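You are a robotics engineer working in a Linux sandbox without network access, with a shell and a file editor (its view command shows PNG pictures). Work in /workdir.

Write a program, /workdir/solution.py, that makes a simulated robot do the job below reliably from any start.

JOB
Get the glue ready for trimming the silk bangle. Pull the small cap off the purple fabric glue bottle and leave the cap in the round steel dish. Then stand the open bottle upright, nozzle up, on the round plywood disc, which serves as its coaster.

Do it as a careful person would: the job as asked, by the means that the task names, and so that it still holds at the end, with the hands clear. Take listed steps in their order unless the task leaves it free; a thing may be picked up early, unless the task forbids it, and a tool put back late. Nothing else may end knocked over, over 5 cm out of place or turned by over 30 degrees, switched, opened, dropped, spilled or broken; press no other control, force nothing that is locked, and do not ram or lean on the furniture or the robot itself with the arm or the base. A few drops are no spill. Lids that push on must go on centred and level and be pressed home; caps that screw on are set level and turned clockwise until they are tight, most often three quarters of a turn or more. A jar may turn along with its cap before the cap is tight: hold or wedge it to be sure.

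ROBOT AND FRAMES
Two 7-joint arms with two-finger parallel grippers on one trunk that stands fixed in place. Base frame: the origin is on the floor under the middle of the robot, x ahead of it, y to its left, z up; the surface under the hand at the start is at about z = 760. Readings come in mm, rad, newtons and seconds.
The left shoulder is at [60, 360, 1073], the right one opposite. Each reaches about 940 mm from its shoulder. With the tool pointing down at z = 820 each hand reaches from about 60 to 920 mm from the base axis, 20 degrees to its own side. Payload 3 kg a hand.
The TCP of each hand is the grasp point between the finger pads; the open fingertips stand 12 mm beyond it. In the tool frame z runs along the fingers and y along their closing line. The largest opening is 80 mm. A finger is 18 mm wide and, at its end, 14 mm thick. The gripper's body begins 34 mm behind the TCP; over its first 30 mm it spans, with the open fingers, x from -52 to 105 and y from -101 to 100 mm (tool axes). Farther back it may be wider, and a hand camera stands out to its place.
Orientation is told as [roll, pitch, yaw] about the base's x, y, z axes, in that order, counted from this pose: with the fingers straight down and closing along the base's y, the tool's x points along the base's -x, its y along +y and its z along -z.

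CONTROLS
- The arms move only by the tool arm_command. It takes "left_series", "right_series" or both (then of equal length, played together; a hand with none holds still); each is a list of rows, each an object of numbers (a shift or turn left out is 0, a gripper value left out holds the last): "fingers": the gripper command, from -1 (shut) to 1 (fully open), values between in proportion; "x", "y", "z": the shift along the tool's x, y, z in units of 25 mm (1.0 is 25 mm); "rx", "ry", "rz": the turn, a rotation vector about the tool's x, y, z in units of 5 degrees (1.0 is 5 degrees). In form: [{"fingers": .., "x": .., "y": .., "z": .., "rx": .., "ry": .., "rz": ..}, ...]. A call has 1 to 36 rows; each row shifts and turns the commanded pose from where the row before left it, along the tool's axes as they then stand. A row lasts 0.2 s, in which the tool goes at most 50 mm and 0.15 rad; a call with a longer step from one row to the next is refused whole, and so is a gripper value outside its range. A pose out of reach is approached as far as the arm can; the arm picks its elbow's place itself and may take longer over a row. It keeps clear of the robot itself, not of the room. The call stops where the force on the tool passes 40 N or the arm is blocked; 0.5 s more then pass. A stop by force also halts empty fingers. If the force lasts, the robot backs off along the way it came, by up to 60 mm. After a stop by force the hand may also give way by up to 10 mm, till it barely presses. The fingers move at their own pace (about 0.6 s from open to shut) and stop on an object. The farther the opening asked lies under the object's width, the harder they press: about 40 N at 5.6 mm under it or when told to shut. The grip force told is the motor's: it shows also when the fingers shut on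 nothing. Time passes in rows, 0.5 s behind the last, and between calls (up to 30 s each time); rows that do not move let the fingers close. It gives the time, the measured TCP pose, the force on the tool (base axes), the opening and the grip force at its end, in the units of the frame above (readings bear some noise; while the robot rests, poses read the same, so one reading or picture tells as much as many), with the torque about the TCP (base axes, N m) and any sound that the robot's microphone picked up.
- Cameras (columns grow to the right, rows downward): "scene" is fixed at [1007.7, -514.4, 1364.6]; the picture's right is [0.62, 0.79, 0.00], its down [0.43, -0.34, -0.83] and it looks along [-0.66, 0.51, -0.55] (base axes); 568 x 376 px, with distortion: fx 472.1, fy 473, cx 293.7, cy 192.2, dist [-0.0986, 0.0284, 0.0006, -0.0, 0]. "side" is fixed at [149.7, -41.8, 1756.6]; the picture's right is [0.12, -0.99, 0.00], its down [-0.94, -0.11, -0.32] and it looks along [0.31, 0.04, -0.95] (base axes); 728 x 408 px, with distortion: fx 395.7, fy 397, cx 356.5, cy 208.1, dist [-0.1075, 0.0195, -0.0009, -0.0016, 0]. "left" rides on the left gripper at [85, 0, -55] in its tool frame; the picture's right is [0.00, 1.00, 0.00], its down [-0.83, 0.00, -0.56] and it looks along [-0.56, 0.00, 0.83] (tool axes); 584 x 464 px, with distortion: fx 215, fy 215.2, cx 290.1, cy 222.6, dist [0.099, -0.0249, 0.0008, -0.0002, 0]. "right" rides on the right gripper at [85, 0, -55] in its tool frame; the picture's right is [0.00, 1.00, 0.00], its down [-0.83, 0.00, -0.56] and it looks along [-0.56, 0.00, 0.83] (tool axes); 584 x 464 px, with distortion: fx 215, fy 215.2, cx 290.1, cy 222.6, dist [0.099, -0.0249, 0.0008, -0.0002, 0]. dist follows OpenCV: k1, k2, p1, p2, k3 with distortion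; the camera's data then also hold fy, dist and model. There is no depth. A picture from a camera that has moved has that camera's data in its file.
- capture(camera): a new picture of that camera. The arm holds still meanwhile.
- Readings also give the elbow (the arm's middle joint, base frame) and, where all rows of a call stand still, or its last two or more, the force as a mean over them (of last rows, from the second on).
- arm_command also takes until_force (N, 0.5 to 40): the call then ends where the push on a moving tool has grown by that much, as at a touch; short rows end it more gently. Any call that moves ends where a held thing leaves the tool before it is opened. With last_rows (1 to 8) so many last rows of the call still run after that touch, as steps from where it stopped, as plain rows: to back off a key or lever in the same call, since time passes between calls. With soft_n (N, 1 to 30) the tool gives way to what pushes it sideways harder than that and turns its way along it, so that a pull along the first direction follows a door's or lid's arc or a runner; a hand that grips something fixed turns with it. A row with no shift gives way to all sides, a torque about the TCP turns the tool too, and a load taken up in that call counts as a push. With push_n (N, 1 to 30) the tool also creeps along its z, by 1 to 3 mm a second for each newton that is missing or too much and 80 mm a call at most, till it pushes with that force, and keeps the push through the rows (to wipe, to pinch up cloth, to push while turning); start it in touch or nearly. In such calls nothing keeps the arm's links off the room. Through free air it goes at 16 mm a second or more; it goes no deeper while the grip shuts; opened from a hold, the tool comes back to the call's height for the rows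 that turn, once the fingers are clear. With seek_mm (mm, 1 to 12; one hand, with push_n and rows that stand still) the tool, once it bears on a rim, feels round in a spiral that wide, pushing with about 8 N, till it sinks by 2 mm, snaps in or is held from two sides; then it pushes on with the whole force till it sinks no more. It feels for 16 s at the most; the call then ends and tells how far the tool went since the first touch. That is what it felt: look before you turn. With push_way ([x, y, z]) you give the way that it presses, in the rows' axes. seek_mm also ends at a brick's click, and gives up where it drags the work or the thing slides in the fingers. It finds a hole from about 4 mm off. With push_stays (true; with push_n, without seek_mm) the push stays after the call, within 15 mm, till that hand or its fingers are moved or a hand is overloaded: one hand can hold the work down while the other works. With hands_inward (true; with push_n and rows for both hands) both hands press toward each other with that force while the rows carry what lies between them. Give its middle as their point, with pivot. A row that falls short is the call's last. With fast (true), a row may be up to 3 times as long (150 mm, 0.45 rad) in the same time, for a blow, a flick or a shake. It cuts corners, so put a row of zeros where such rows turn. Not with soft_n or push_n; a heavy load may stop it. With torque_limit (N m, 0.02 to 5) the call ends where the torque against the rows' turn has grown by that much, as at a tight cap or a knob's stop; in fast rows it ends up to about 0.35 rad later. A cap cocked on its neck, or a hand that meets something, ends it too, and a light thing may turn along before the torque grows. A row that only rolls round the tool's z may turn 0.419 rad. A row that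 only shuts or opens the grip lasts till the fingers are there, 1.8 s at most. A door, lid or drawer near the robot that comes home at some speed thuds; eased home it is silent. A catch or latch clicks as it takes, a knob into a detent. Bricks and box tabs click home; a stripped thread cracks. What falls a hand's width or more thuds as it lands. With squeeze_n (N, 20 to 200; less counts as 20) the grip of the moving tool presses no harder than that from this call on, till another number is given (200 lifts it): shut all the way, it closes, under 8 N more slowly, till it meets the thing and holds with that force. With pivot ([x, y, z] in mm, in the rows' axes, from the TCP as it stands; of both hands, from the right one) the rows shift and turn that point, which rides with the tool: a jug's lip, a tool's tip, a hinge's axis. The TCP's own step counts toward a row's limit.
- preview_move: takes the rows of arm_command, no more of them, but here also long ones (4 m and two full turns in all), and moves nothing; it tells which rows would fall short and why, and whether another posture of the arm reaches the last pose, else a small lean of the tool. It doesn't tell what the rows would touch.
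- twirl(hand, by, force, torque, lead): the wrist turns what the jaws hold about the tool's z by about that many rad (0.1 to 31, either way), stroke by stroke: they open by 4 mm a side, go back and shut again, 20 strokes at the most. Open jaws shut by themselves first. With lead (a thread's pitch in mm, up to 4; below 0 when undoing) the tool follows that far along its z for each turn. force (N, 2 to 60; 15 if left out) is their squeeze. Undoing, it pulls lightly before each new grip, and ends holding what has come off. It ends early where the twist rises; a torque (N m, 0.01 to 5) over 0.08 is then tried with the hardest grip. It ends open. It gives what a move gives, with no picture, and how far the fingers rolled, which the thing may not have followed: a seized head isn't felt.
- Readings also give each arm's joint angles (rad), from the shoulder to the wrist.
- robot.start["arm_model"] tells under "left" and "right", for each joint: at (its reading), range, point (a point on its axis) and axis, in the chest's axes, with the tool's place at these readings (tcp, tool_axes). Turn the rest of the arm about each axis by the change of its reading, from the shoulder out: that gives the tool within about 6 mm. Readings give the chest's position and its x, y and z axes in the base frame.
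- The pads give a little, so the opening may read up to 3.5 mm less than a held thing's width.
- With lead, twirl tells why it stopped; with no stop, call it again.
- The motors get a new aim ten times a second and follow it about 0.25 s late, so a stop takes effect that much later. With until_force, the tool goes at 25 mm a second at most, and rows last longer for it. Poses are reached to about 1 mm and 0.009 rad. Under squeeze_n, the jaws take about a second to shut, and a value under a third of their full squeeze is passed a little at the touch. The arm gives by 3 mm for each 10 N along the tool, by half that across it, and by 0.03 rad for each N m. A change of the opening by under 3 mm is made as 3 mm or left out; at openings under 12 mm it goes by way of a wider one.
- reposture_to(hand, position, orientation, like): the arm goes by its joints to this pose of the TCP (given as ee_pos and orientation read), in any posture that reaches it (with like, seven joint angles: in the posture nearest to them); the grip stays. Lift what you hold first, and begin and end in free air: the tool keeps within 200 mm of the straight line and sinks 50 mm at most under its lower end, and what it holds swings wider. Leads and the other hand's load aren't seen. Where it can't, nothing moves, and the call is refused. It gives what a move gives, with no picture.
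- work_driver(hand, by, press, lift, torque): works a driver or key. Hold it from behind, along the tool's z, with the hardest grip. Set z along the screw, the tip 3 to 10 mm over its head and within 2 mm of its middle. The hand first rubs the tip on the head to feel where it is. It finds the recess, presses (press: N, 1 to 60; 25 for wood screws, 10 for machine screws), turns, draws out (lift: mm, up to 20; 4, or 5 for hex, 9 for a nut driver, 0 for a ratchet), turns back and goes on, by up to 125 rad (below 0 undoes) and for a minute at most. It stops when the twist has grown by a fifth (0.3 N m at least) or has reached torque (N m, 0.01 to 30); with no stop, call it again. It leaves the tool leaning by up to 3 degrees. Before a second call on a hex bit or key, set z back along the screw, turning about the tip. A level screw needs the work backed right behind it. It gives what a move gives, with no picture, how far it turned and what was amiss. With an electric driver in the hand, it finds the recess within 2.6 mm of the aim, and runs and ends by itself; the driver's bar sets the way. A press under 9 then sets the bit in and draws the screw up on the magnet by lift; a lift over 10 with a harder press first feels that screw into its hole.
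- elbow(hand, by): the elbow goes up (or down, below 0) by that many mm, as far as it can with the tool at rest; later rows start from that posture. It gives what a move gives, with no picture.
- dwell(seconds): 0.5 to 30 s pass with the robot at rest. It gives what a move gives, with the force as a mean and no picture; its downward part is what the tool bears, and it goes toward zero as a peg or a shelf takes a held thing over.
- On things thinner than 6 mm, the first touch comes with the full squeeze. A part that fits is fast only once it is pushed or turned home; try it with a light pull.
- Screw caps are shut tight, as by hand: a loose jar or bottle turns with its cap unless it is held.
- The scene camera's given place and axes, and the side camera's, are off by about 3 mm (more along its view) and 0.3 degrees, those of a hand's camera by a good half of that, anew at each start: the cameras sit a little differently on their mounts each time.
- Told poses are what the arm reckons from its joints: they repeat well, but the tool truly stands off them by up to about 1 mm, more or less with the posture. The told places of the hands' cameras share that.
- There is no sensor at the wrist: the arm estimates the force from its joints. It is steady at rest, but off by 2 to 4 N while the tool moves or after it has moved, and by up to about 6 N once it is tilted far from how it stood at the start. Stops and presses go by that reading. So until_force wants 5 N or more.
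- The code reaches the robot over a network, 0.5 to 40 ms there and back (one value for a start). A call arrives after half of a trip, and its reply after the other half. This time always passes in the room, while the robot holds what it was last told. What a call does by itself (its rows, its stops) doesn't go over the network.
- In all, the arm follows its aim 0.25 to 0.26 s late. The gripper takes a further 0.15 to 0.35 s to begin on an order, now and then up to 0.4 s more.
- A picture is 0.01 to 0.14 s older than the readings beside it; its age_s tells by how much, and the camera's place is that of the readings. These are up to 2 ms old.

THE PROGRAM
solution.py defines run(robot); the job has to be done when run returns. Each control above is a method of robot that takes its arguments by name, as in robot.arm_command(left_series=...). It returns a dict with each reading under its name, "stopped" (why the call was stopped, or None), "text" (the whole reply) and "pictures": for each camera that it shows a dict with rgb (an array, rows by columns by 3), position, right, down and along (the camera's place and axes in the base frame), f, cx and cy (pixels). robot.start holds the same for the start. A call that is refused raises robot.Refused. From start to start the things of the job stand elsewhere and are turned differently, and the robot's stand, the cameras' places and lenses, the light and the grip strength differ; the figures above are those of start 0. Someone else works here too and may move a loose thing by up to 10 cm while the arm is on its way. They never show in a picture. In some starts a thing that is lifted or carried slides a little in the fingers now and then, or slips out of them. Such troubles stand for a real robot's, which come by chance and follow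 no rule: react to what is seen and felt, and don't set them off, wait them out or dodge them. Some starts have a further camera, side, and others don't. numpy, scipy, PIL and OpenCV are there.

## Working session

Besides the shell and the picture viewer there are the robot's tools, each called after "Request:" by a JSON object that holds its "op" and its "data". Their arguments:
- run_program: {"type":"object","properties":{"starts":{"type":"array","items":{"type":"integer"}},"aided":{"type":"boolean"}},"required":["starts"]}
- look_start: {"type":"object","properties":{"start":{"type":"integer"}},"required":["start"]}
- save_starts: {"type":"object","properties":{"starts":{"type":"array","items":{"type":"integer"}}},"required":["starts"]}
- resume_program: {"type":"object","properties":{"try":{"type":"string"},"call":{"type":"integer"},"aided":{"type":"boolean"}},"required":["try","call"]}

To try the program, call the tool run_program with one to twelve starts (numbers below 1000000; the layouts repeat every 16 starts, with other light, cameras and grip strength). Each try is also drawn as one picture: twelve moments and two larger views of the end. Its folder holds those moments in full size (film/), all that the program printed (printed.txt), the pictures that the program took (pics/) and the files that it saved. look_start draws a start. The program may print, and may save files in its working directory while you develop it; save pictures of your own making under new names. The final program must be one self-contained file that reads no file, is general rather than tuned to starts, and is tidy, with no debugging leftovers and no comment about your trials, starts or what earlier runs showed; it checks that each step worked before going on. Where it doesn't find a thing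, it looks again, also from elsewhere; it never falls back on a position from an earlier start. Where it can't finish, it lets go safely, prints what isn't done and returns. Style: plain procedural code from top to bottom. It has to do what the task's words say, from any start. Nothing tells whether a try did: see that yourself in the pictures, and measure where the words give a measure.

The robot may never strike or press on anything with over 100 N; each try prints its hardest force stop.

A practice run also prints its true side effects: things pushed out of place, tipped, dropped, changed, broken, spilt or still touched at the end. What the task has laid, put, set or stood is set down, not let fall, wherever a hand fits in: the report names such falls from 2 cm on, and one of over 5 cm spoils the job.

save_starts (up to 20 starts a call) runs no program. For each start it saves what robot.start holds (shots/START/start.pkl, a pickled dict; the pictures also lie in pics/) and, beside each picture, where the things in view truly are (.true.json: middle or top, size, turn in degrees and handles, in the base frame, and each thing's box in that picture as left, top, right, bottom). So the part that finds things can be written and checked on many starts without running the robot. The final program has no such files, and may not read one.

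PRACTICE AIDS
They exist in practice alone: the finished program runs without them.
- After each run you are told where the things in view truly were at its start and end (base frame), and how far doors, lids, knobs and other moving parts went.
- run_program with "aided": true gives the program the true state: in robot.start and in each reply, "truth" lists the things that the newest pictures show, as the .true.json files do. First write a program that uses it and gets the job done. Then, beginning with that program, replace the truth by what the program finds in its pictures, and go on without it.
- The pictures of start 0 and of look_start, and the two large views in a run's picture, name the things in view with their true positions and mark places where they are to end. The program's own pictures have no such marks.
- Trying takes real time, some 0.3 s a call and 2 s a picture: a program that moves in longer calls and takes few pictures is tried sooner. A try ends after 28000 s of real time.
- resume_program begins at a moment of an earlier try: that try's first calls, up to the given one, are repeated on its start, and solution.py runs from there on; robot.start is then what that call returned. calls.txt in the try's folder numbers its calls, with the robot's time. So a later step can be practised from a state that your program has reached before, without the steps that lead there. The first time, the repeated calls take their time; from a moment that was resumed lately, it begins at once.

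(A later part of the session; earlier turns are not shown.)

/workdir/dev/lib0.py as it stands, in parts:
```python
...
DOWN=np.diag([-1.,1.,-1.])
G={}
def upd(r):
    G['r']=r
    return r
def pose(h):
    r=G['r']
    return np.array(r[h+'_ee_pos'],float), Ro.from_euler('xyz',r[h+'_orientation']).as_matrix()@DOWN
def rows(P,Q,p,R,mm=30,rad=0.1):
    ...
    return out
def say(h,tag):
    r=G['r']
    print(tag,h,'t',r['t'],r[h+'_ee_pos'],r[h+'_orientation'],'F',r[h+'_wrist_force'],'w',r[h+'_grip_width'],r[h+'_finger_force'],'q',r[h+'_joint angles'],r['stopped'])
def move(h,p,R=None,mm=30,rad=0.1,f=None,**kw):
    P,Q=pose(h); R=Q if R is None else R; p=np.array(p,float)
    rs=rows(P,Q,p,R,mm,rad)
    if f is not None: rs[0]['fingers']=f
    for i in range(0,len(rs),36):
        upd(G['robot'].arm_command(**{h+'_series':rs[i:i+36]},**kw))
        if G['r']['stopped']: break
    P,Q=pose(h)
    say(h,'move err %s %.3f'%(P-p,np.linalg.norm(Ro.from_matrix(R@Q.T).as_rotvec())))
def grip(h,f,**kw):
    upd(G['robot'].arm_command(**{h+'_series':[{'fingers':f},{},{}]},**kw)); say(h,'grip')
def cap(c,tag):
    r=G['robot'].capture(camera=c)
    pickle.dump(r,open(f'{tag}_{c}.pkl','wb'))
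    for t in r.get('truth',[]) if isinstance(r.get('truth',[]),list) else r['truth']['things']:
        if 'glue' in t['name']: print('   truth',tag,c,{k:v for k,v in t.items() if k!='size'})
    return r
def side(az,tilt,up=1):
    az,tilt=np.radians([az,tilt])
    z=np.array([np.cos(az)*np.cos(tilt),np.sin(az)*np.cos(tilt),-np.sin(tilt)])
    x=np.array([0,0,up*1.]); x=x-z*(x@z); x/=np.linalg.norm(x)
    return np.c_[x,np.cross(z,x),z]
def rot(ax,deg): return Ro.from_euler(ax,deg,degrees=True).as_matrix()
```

```bash
cd /workdir/runs/002_start2; ls . pics | head -80; grep -v "truth" printed.txt | cut -c1-200 | head -64; grep truth printed.txt | head -14 | cut -c1-160
```

```text
.:
a_right.pkl
b_right.pkl
c_right.pkl
calls.txt
d_right.pkl
e_right.pkl
f_right.pkl
f_scene.pkl
f_side.pkl
film
film.png
g_left.pkl
h_left.pkl
i_left.pkl
i_right.pkl
i_scene.pkl
i_side.pkl
j_left.pkl
j_right.pkl
j_scene.pkl
k_left.pkl
k_right.pkl
pics
printed.txt
solution.py

pics:
000_left.json
000_left.png
000_right.json
000_right.png
000_scene.json
000_scene.png
000_side.json
000_side.png
003_right.json
003_right.png
005_right.json
005_right.png
008_right.json
008_right.png
010_right.json
010_right.png
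012_right.json
012_right.png
015_right.json
015_right.png
016_scene.json
016_scene.png
017_side.json
017_side.png
019_left.json
019_left.png
022_left.json
022_left.png
024_left.json
024_left.png
025_right.json
025_right.png
026_scene.json
026_scene.png
027_side.json
027_side.png
039_left.json
039_left.png
040_right.json
040_right.png
041_scene.json
041_scene.png
043_left.json
043_left.png
044_right.json
044_right.png
<class 'list'>
move err [ 0.3 -0.8 -0.6] 0.004 left t 1.4 [480.3, 329.2, 1029.4] [0.0, -0.003, 0.0] F [0.7, -0.4, -1.2] w 80.1 0.0 q [0.077, -0.333, -0.003, 2.541, 0.0, 0.93, 0.073] None
t: 1.4
left_ee_pos: [480.3, 329.2, 1029.4]
left_orientation: [0.0, -0.003, 0.0]
left_wrist_force: [0.7, -0.4, -1.2]
left_moment: [0.26, 0.02, -0.03]
left_grip_width: 80.1
left_finger_force: 0.0
left_joint angles: [0.077, -0.333, -0.003, 2.541, 0.0, 0.93, 0.073]
left_elbow: [35.1, 361.9, 1399.2]
right_ee_pos: [497.7, -152.5, 1000.7]
right_orientation: [0.0, 0.0, 0.0]
right_wrist_force: [-1.4, -2.3, 0.4]
right_moment: [0.24, -0.09, -0.09]
right_grip_width: 80.1
right_finger_force: 0.0
right_joint angles: [0.354, -0.099, 0.089, 2.379, 0.01, 0.862, 0.435]
right_elbow: [104.9, -336.0, 1395.9]
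left joints allow a turn about the tool's z of: [4.538, -2.094]
chest position: [0.3, -0.1, 1072.9]
chest axes: [[1.0, 0.0, -0.0003], [0.0, 1.0, 0.0], [0.0003, 0.0, 1.0]]
move err [-0.3   0.32  1.08] 0.004 right t 3.7 [645.6, 50.8, 926.8] [-0.003, -0.208, 0.068] F [-1.2, 0.9, 1.9] w 80.1 0.1 q [0.538, 0.585, 0.105, 1.665, -0.255, 0.735, 0.73] None
move err [ 0.11  0.36 -0.87] 0.010 right t 4.8 [662.6, 52.0, 846.6] [0.007, -0.209, 0.075] F [-1.7, -1.2, 1.9] w 59.8 0.2 q [0.536, 0.756, 0.087, 1.597, -0.271, 0.621, 0.726] None
move err [ 0.19 -0.75 -0.2 ] 0.002 right t 8.2 [677.2, 51.9, 778.8] [0.0, -0.211, 0.07] F [1.1, -0.1, 0.3] w 59.8 0.1 q [0.546, 0.923, 0.059, 1.489, -0.283, 0.564, 0.737] None
grip right t 10.3 [676.9, 52.2, 778.9] [-0.002, -0.211, 0.07] F [-0.5, -1.0, 2.7] w 38.1 30.0 q [0.55, 0.923, 0.058, 1.489, -0.284, 0.565, 0.738] None
move err [-0.41 -0.05 -0.1 ] 0.002 right t 12.3 [676.6, 52.6, 878.9] [-0.002, -0.209, 0.07] F [0.8, -1.1, -1.3] w 38.1 29.2 q [0.536, 0.735, 0.084, 1.539, -0.253, 0.703, 0.703] None
move err [0.1 0.5 0.5] 0.005 right t 17.4 [540.1, 0.5, 930.5] [0.009, 1.358, -1.565] F [-0.8, -0.9, 3.4] w 38.1 29.7 q [-0.363, 0.546, 0.801, 2.192, 1.593, 0.876, 0.506] None
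move err [-0.1   0.54  0.29] 0.005 left t 21.8 [539.9, 109.3, 1039.0] [0.002, 1.131, 1.576] F [1.4, -1.1, -0.6] w 80.1 0.1 q [0.175, 0.019, 0.035, 2.328, 1.379, 1.121, 0.888] None
move err [-0.3  -0.12  0.17] 0.008 left t 23.1 [539.7, 45.2, 1009.3] [-0.003, 1.138, 1.561] F [1.5, 0.3, -0.3] w 39.9 0.1 q [0.244, 0.126, 0.106, 2.274, 1.496, 1.018, 0.836] None
move err [0.7 0.4 0. ] 0.004 left t 25.6 [540.7, 0.4, 988.0] [-0.003, 1.138, 1.569] F [2.2, 0.9, -1.3] w 39.9 0.0 q [0.295, 0.211, 0.154, 2.215, 1.576, 0.934, 0.808] None
grip left t 27.3 [540.3, 0.5, 988.2] [0.004, 1.131, 1.576] F [1.1, -0.2, -0.7] w 11.5 37.8 q [0.297, 0.209, 0.154, 2.215, 1.567, 0.929, 0.819] None
move err [ 0.3 -0.2 -1.1] 0.003 left t 28.0 [540.3, -0.2, 989.4] [-0.002, 1.136, 1.571] F [0.7, 1.2, -4.6] w 11.5 38.1 q [0.297, 0.208, 0.155, 2.215, 1.573, 0.932, 0.813] None
   right t 28.0 [540.6, 0.2, 931.0] [0.002, 1.36, -1.572] F [3.7, -1.1, 6.0] w 38.1 29.3 q [-0.363, 0.545, 0.801, 2.19, 1.59, 0.88, 0.511] None
move err [ 0.5 -0.2  0.6] 0.005 left t 28.9 [540.5, -0.2, 993.6] [-0.005, 1.138, 1.569] F [0.8, -1.8, -2.0] w 11.5 37.7 q [0.295, 0.201, 0.155, 2.217, 1.571, 0.934, 0.82] None
   right t 28.9 [540.2, 0.7, 930.2] [0.009, 1.358, -1.565] F [2.2, -1.9, 2.8] w 38.1 29.9 q [-0.361, 0.546, 0.801, 2.192, 1.592, 0.878, 0.506] None
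move err [-1.   0.2  0.4] 0.005 left t 29.6 [539.0, 0.2, 995.9] [0.005, 1.131, 1.578] F [1.5, -0.6, -0.6] w 11.5 38.3 q [0.298, 0.19, 0.155, 2.22, 1.56, 0.93, 0.836] None
   right t 29.6 [540.5, 0.7, 930.3] [0.01, 1.358, -1.564] F [2.5, -0.7, 3.7] w 38.1 29.7 q [-0.361, 0.546, 0.801, 2.192, 1.592, 0.876, 0.506] None
move err [ 0.5 -0.4  0. ] 0.007 left t 30.4 [540.5, -0.4, 998.0] [-0.002, 1.138, 1.563] F [1.2, -1.4, -1.2] w 11.5 37.8 q [0.295, 0.195, 0.154, 2.211, 1.557, 0.942, 0.833] None
   right t 30.4 [540.2, 0.7, 930.4] [0.012, 1.358, -1.562] F [2.6, -0.7, 4.1] w 38.1 29.6 q [-0.361, 0.546, 0.801, 2.192, 1.592, 0.876, 0.506] None
move err [-0.1  0.6 -0.2] 0.005 left t 31.1 [539.9, 0.6, 1000.3] [0.007, 1.131, 1.578] F [0.6, -1.6, -2.4] w 11.5 38.0 q [0.297, 0.185, 0.155, 2.218, 1.553, 0.932, 0.846] None
   right t 31.1 [540.4, 0.7, 930.3] [0.01, 1.358, -1.564] F [1.4, 0.0, 3.7] w 38.1 29.9 q [-0.361, 0.546, 0.801, 2.192, 1.592, 0.876, 0.506] None
move err [ 0.2 -0.4  0.4] 0.005 left t 31.8 [540.2, -0.4, 1003.4] [-0.003, 1.138, 1.571] F [1.3, -1.0, -1.3] w 11.5 37.6 q [0.295, 0.182, 0.155, 2.217, 1.56, 0.937, 0.843] None
   right t 31.8 [540.2, 0.7, 930.4] [0.012, 1.358, -1.562] F [1.1, 0.0, 3.9] w 38.1 29.8 q [-0.361, 0.546, 0.801, 2.192, 1.592, 0.876, 0.506] None
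move err [ 0.2 -0.  -0.2] 0.004 left t 32.5 [540.2, -0.0, 1005.3] [-0.002, 1.138, 1.571] F [0.8, 0.4, -0.8] w 11.5 38.4 q [0.295, 0.176, 0.155, 2.218, 1.557, 0.937, 0.848] None
   right t 32.5 [540.3, 0.7, 930.4] [0.01, 1.358, -1.564] F [1.4, 0.3, 3.8] w 38.1 29.8 q [-0.361, 0.546, 0.801, 2.192, 1.592, 0.876, 0.506] None
move err [ 0.2  0.1 -0.1] 0.008 left t 33.2 [540.2, 0.1, 1007.9] [0.005, 1.131, 1.569] F [1.1, -0.7, -1.5] w 11.5 38.2 q [0.295, 0.173, 0.154, 2.213, 1.536, 0.941, 0.866] None
   right t 33.2 [540.3, 0.7, 930.4] [0.01, 1.358, -1.564] F [1.2, 0.1, 3.9] w 38.1 28.9 q [-0.361, 0.546, 0.801, 2.192, 1.592, 0.876, 0.506] None
move err [-0.7 -0.1  0. ] 0.008 left t 34.7 [539.3, -0.1, 1028.0] [-0.01, 1.128, 1.564] F [2.5, -0.1, -1.5] w 11.5 37.5 q [0.297, 0.129, 0.155, 2.22, 1.522, 0.932, 0.906] None
move err [ 0.3   0.07 -0.46] 0.004 left t 36.2 [540.3, 90.7, 1069.8] [0.003, 1.138, 1.574] F [1.0, 0.0, -0.8] w 11.5 38.2 q [0.187, -0.021, 0.059, 2.302, 1.377, 1.114, 0.96] None
dict_keys(['stopped', 'text', 't', 'left_ee_pos', 'left_orientation', 'left_wrist_force', 'left_moment', 'left_grip_width', 'left_finger_force', 'left_joint ang
   truth a right {'name': 'fabric glue bottle', 'centre': [682.0, 53.0, 779.0], 'yaw': 94.0, 'tilt': 90, 'foot_top_z': [756.0, 803.0]}
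   truth a right {'name': 'glue cap', 'centre': [619.0, 49.0, 779.0], 'yaw': 94.0, 'tilt': 90, 'foot_top_z': [770.0, 788.0]}
   truth b right {'name': 'fabric glue bottle', 'centre': [682.0, 53.0, 779.0], 'yaw': 94.0, 'tilt': 90, 'foot_top_z': [756.0, 803.0]}
   truth b right {'name': 'glue cap', 'centre': [619.0, 49.0, 779.0], 'yaw': 94.0, 'tilt': 90, 'foot_top_z': [770.0, 788.0]}
   truth c right {'name': 'fabric glue bottle', 'centre': [682.0, 53.0, 779.0], 'yaw': 94.0, 'tilt': 90, 'foot_top_z': [756.0, 803.0]}
   truth c right {'name': 'glue cap', 'centre': [619.0, 49.0, 779.0], 'yaw': 94.0, 'tilt': 90, 'foot_top_z': [770.0, 788.0]}
   truth d right {'name': 'fabric glue bottle', 'centre': [682.0, 52.0, 779.0], 'yaw': 94.0, 'tilt': 90, 'foot_top_z': [756.0, 803.0]}
   truth d right {'name': 'glue cap', 'centre': [619.0, 48.0, 779.0], 'yaw': 94.0, 'tilt': 90, 'foot_top_z': [770.0, 788.0]}
   truth e right {'name': 'fabric glue bottle', 'centre': [681.0, 53.0, 879.0], 'yaw': 94.0, 'tilt': 90, 'foot_top_z': [856.0, 903.0]}
   truth e right {'name': 'glue cap', 'centre': [619.0, 48.0, 879.0], 'yaw': 94.0, 'tilt': 90, 'foot_top_z': [871.0, 888.0]}
   truth f right {'name': 'fabric glue bottle', 'centre': [540.0, 0.0, 926.0], 'yaw': -15.0, 'tilt': 0, 'foot_top_z': [852.0, 999.0]}
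   truth f right {'name': 'glue cap', 'centre': [540.0, 0.0, 988.0], 'yaw': -15.0, 'tilt': 0, 'foot_top_z': [973.0, 1003.0]}
   truth f scene {'name': 'fabric glue bottle', 'centre': [540.0, 0.0, 926.0], 'yaw': -15.0, 'tilt': 0, 'foot_top_z': [852.0, 999.0]}
```

View /workdir/runs/002_start2/film.png

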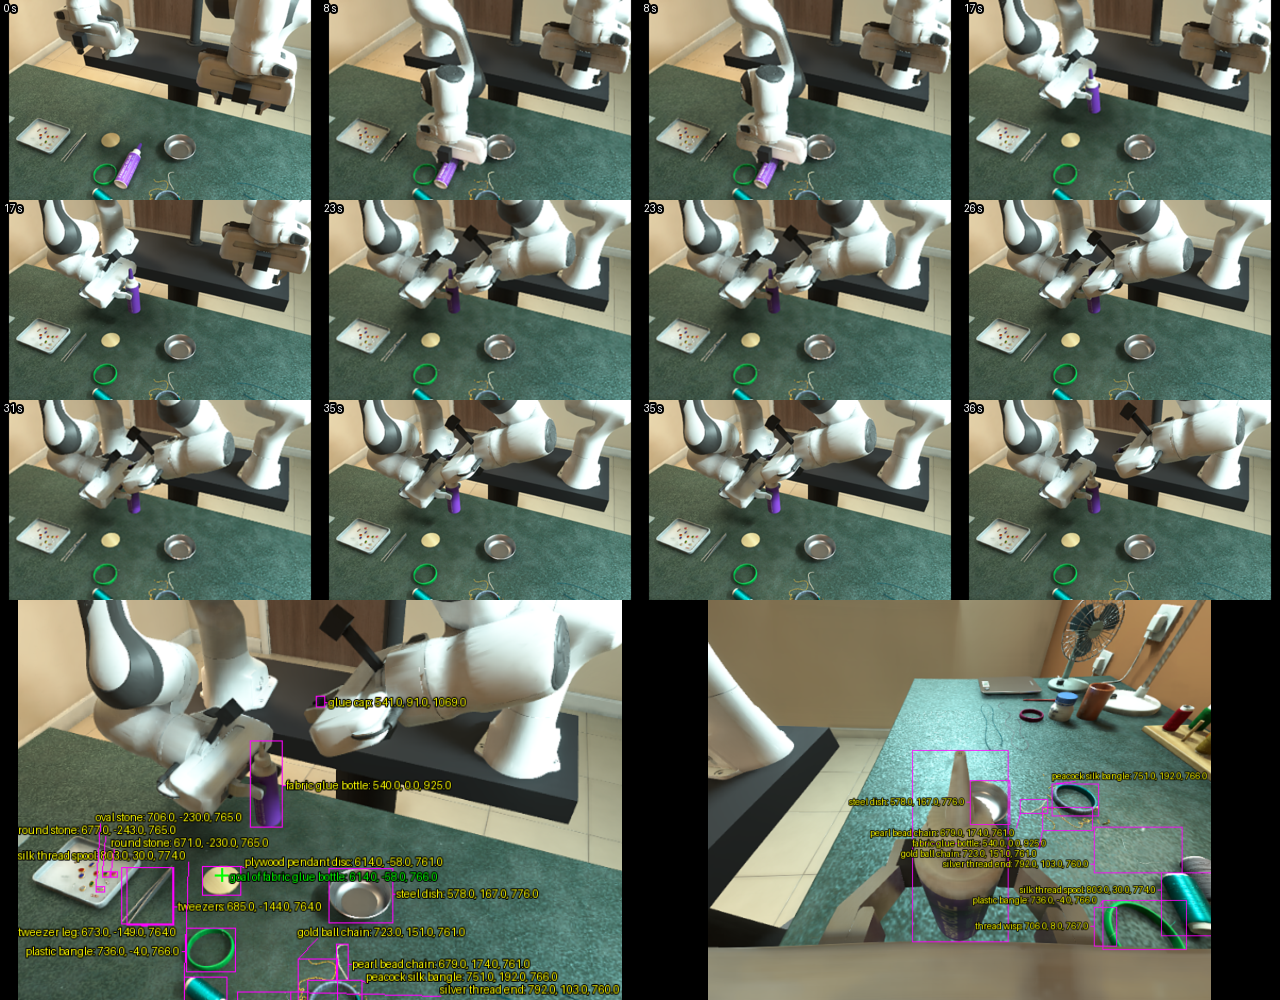

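```bash
cd /workdir; cat > dev/mont.py <<'EOF'
import sys
from PIL import Image, ImageDraw
def mont(files,out,cols=4,w=438):
    ims=[Image.open(f).convert('RGB') for f in files]
    ims=[i.resize((w,int(i.size[1]*w/i.size[0])),Image.LANCZOS) for i in ims]
    h=max(i.size[1] for i in ims)
    M=Image.new('RGB',(w*cols,h*((len(ims)+cols-1)//cols)))
    for k,(im,f) in enumerate(zip(ims,files)):
        ImageDraw.Draw(im).text((3,3),'/'.join(f.split('/')[-3::2]),fill=(255,255,0))
        M.paste(im,((k%cols)*w,(k//cols)*h))
    M.save(out)
if __name__=='__main__':
    mont(sys.argv[4:],sys.argv[1],int(sys.argv[2]),int(sys.argv[3]))
EOF
P=runs/002_start2/pics; python3 dev/mont.py /tmp/a.png 4 438 $P/003_right.png $P/005_right.png $P/010_right.png $P/012_right.png $P/015_right.png $P/019_left.png $P/022_left.png $P/024_left.png $P/025_right.png $P/039_left.png $P/040_right.png $P/043_left.png; cat runs/002_start2/calls.txt | head -8 | cut -c1-200
```

```text
1 1.4 s arm_command
2 3.7 s arm_command
3 3.7 s capture
4 4.8 s arm_command
5 4.9 s capture
6 8.2 s arm_command
7 8.2 s capture
8 10.3 s arm_command
```

View /tmp/a.png

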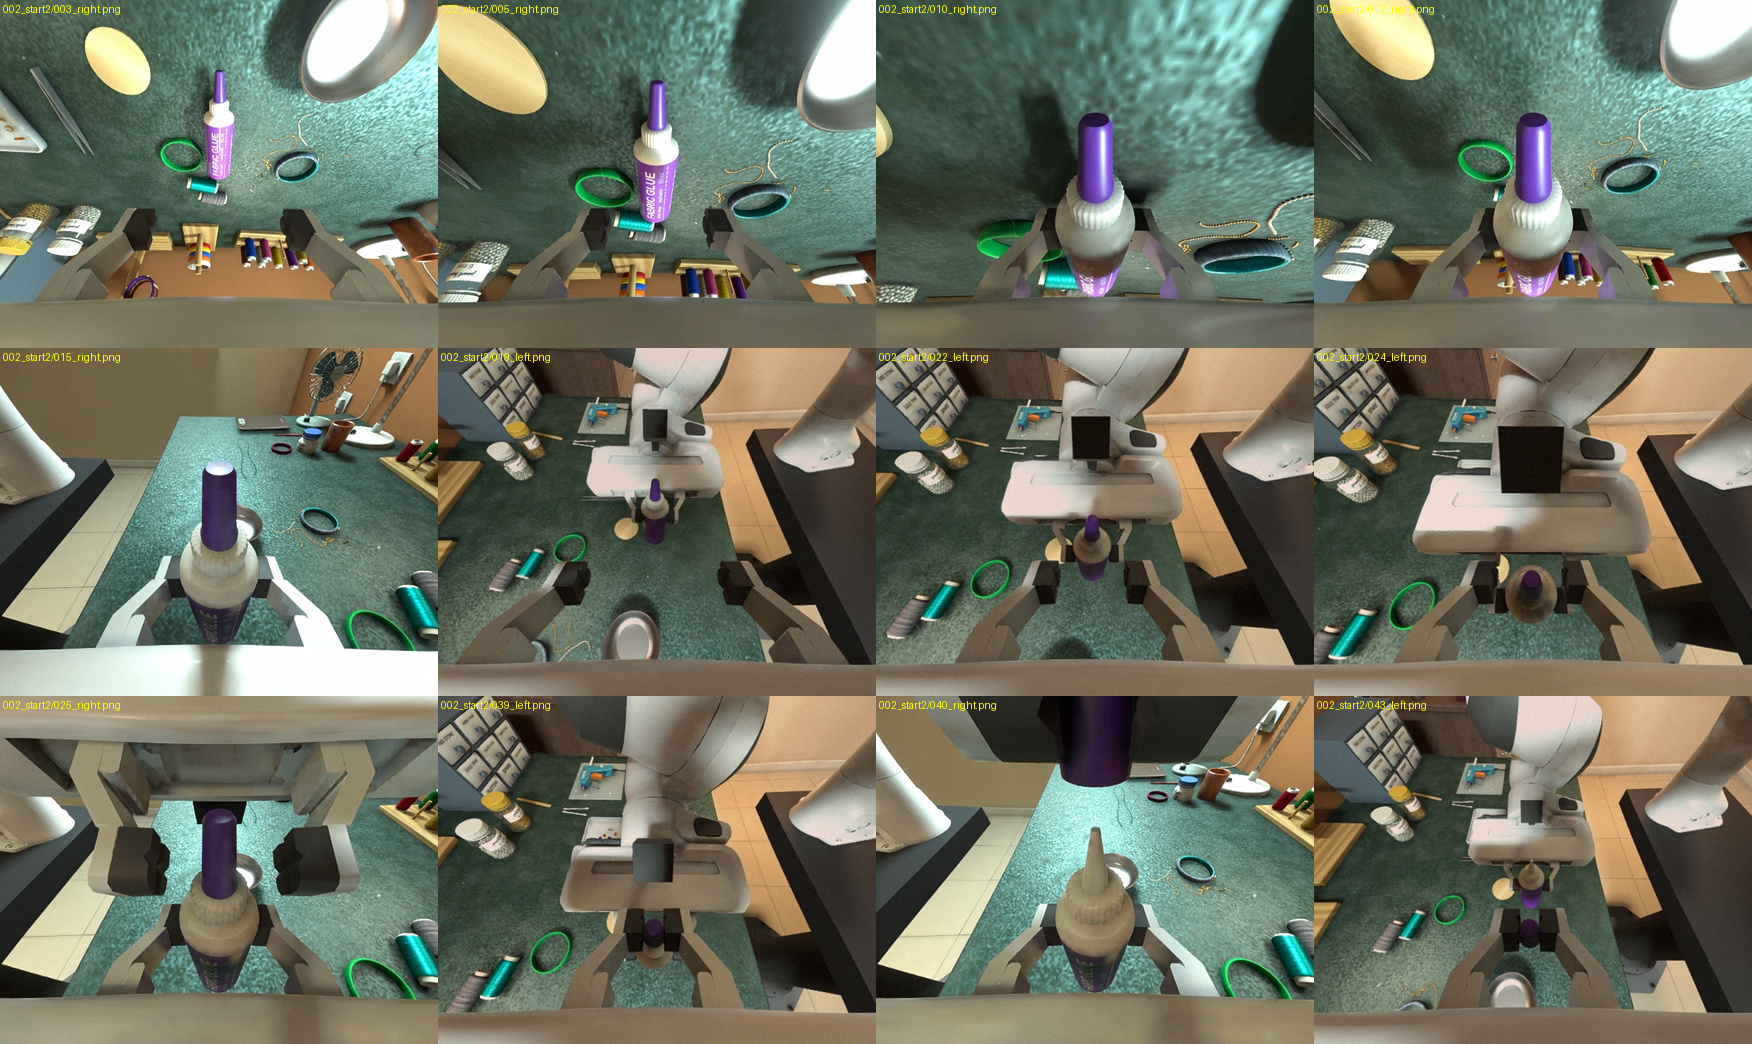

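```bash
cd /workdir; python3 - <<'EOF'
s=open('dev/lib0.py').read()
s=s[:s.index('def say')]+'''
def say(h,tag):
    r=G['r']
    print(tag,h,'t',r['t'],r[h+'_ee_pos'],'F',r[h+'_wrist_force'],'w',r[h+'_grip_width'],r[h+'_finger_force'],'q',np.round(r[h+'_joint angles'],2),r['stopped'],[(k,r[k]) for k in r if 'sound' in k or 'hear' in k])
def move(h,p,R=None,mm=30,rad=0.1,f=None,**kw):
    P,Q=pose(h); R=Q if R is None else R; p=np.array(p,float)
    rs=rows(P,Q,p,R,mm,rad)
    if f is not None: rs[0]['fingers']=f
    for i in range(0,len(rs),36):
        upd(G['robot'].arm_command(**{h+'_series':rs[i:i+36]},**kw))
        if G['r']['stopped']: print(G['r']['text']); break
    P,Q=pose(h)
    say(h,'move err %.1f %.3f'%(np.linalg.norm(P-p),np.linalg.norm(Ro.from_matrix(R@Q.T).as_rotvec())))
def grip(h,f,**kw):
    upd(G['robot'].arm_command(**{h+'_series':[{'fingers':f},{},{}]},**kw)); say(h,'grip')
T={}; LOG=[]
def cap(c,tag):
    r=G['robot'].capture(camera=c)
    LOG.append((tag,c,r,{k:v for k,v in G['r'].items() if k not in ('pictures','truth')}))
    pickle.dump(LOG,open('log.pkl','wb'))
    for t in r['truth']: T[t['name']]=t
    out=[]
    for t in r['truth']:
        if 'glue' in t['name'] or 'dish' in t['name'] or 'disc' in t['name']: out.append((t['name'][-6:],t['centre'],t['tilt'],t['yaw']))
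    print('   truth',tag,c,out)
    return r
def tr(n): return np.array(T[n]['centre'],float)
'''+s[s.index('def side'):]
open('dev/lib1.py','w').write(s)
EOF
cat dev/lib1.py > solution.py; cat >> solution.py <<'EOF'
B,C,D,K='fabric glue bottle','glue cap','steel dish','plywood pendant disc'
def held(h): return G['r'][h+'_grip_width']>4
def run(robot):
    G['robot']=robot; upd(robot.start); T.clear(); LOG.clear()
    for t in robot.start['truth']: T[t['name']]=t
    move('left',[440,250,1060],rot('y',8)@DOWN); move('right',[440,-200,1060],rot('y',8)@DOWN)
    cap('left','survey'); cap('right','survey')
    move('left',[480,380,1030],DOWN)
    for back in (150,70):
        a=rot('z',T[B]['yaw']-90)@np.array([-1,0,0.])
        R=rot('z',T[B]['yaw']-90)@rot('y',-12)@DOWN
        g=tr(B)+5*a
        move('right',g-R[:,2]*back,R,f=0.5); cap('right','pre%d'%back)
    a=rot('z',T[B]['yaw']-90)@np.array([-1,0,0.])
    R=rot('z',T[B]['yaw']-90)@rot('y',-12)@DOWN
    g=tr(B)+5*a
    move('right',g-R[:,2]*50,R)
    move('right',g,R,mm=10,until_force=10)
    grip('right',-1,squeeze_n=40); cap('right','gripped')
    move('right',g+[0,0,115],R,mm=15); cap('right','lifted')
    if not held('right'): return
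    M=np.array([520,min(0,tr(D)[1]-230),895.])
    move('right',M,side(90,12)); cap('right','up')
    if not held('right'): cap('scene','lost'); return
    c=M+[0,0,58]
    L=side(-90,25)
    move('left',c-L[:,2]*120,L); cap('left','cap120'); cap('right','cap120')
    c=tr(C)
    move('left',c-L[:,2]*60,L,f=0.0); cap('left','cap60'); cap('right','cap60')
    c=tr(C)
    move('left',c,L,mm=10,until_force=10)
    grip('left',-1,squeeze_n=40)
    move('left',c+[0,0,35],L,mm=4)
    move('left',c+[0,0,35]-L[:,2]*110,L); cap('left','off'); cap('right','off')
    d=tr(D)
    move('left',[d[0]+30,d[1],920],DOWN); cap('left','dish'); d=tr(D)
    if not held('left'): cap('scene','lost'); return
    move('left',[d[0],d[1],835],DOWN); cap('left','dishlow'); d=tr(D)
    move('left',[d[0],d[1],778],DOWN,mm=10,until_force=8); cap('left','dishin')
    grip('left',-0.4)
    move('left',[d[0],d[1],830],DOWN,mm=15)
    move('left',[d[0]+30,d[1],900],DOWN,f=1); cap('left','dropped')
    k=tr(K)
    move('left',[k[0]-20,k[1]+220,960],rot('z',-35)@DOWN); cap('left','disc')
    k=tr(K)
    move('right',[k[0],k[1],895],side(90,12)); cap('left','over'); cap('right','over')
    if not held('right'): cap('scene','lost'); return
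    k=tr(K); off=pose('right')[0]-tr(B)
    move('right',np.array([k[0],k[1],763+73+15])+off,side(90,12),mm=10); cap('left','near'); cap('right','near')
    k=tr(K); off=pose('right')[0]-tr(B)
    move('right',np.array([k[0],k[1],763+73-5])+off,side(90,12),mm=2,until_force=6); cap('left','down'); cap('right','down')
    grip('right',0.7)
    P,Q=pose('right')
    move('right',P-Q[:,2]*60,mm=15); move('right',P-Q[:,2]*110+[0,0,50]); cap('left','end'); cap('right','end')
    r=robot.preview_move(right_series=[{'rz':60}]); print({k:v for k,v in r.items() if k!='truth'})
    r=robot.preview_move(right_series=[{'x':1},{'x':1}]); print({k:v for k,v in r.items() if k!='truth'})
EOF
```

```text
(no output)
```

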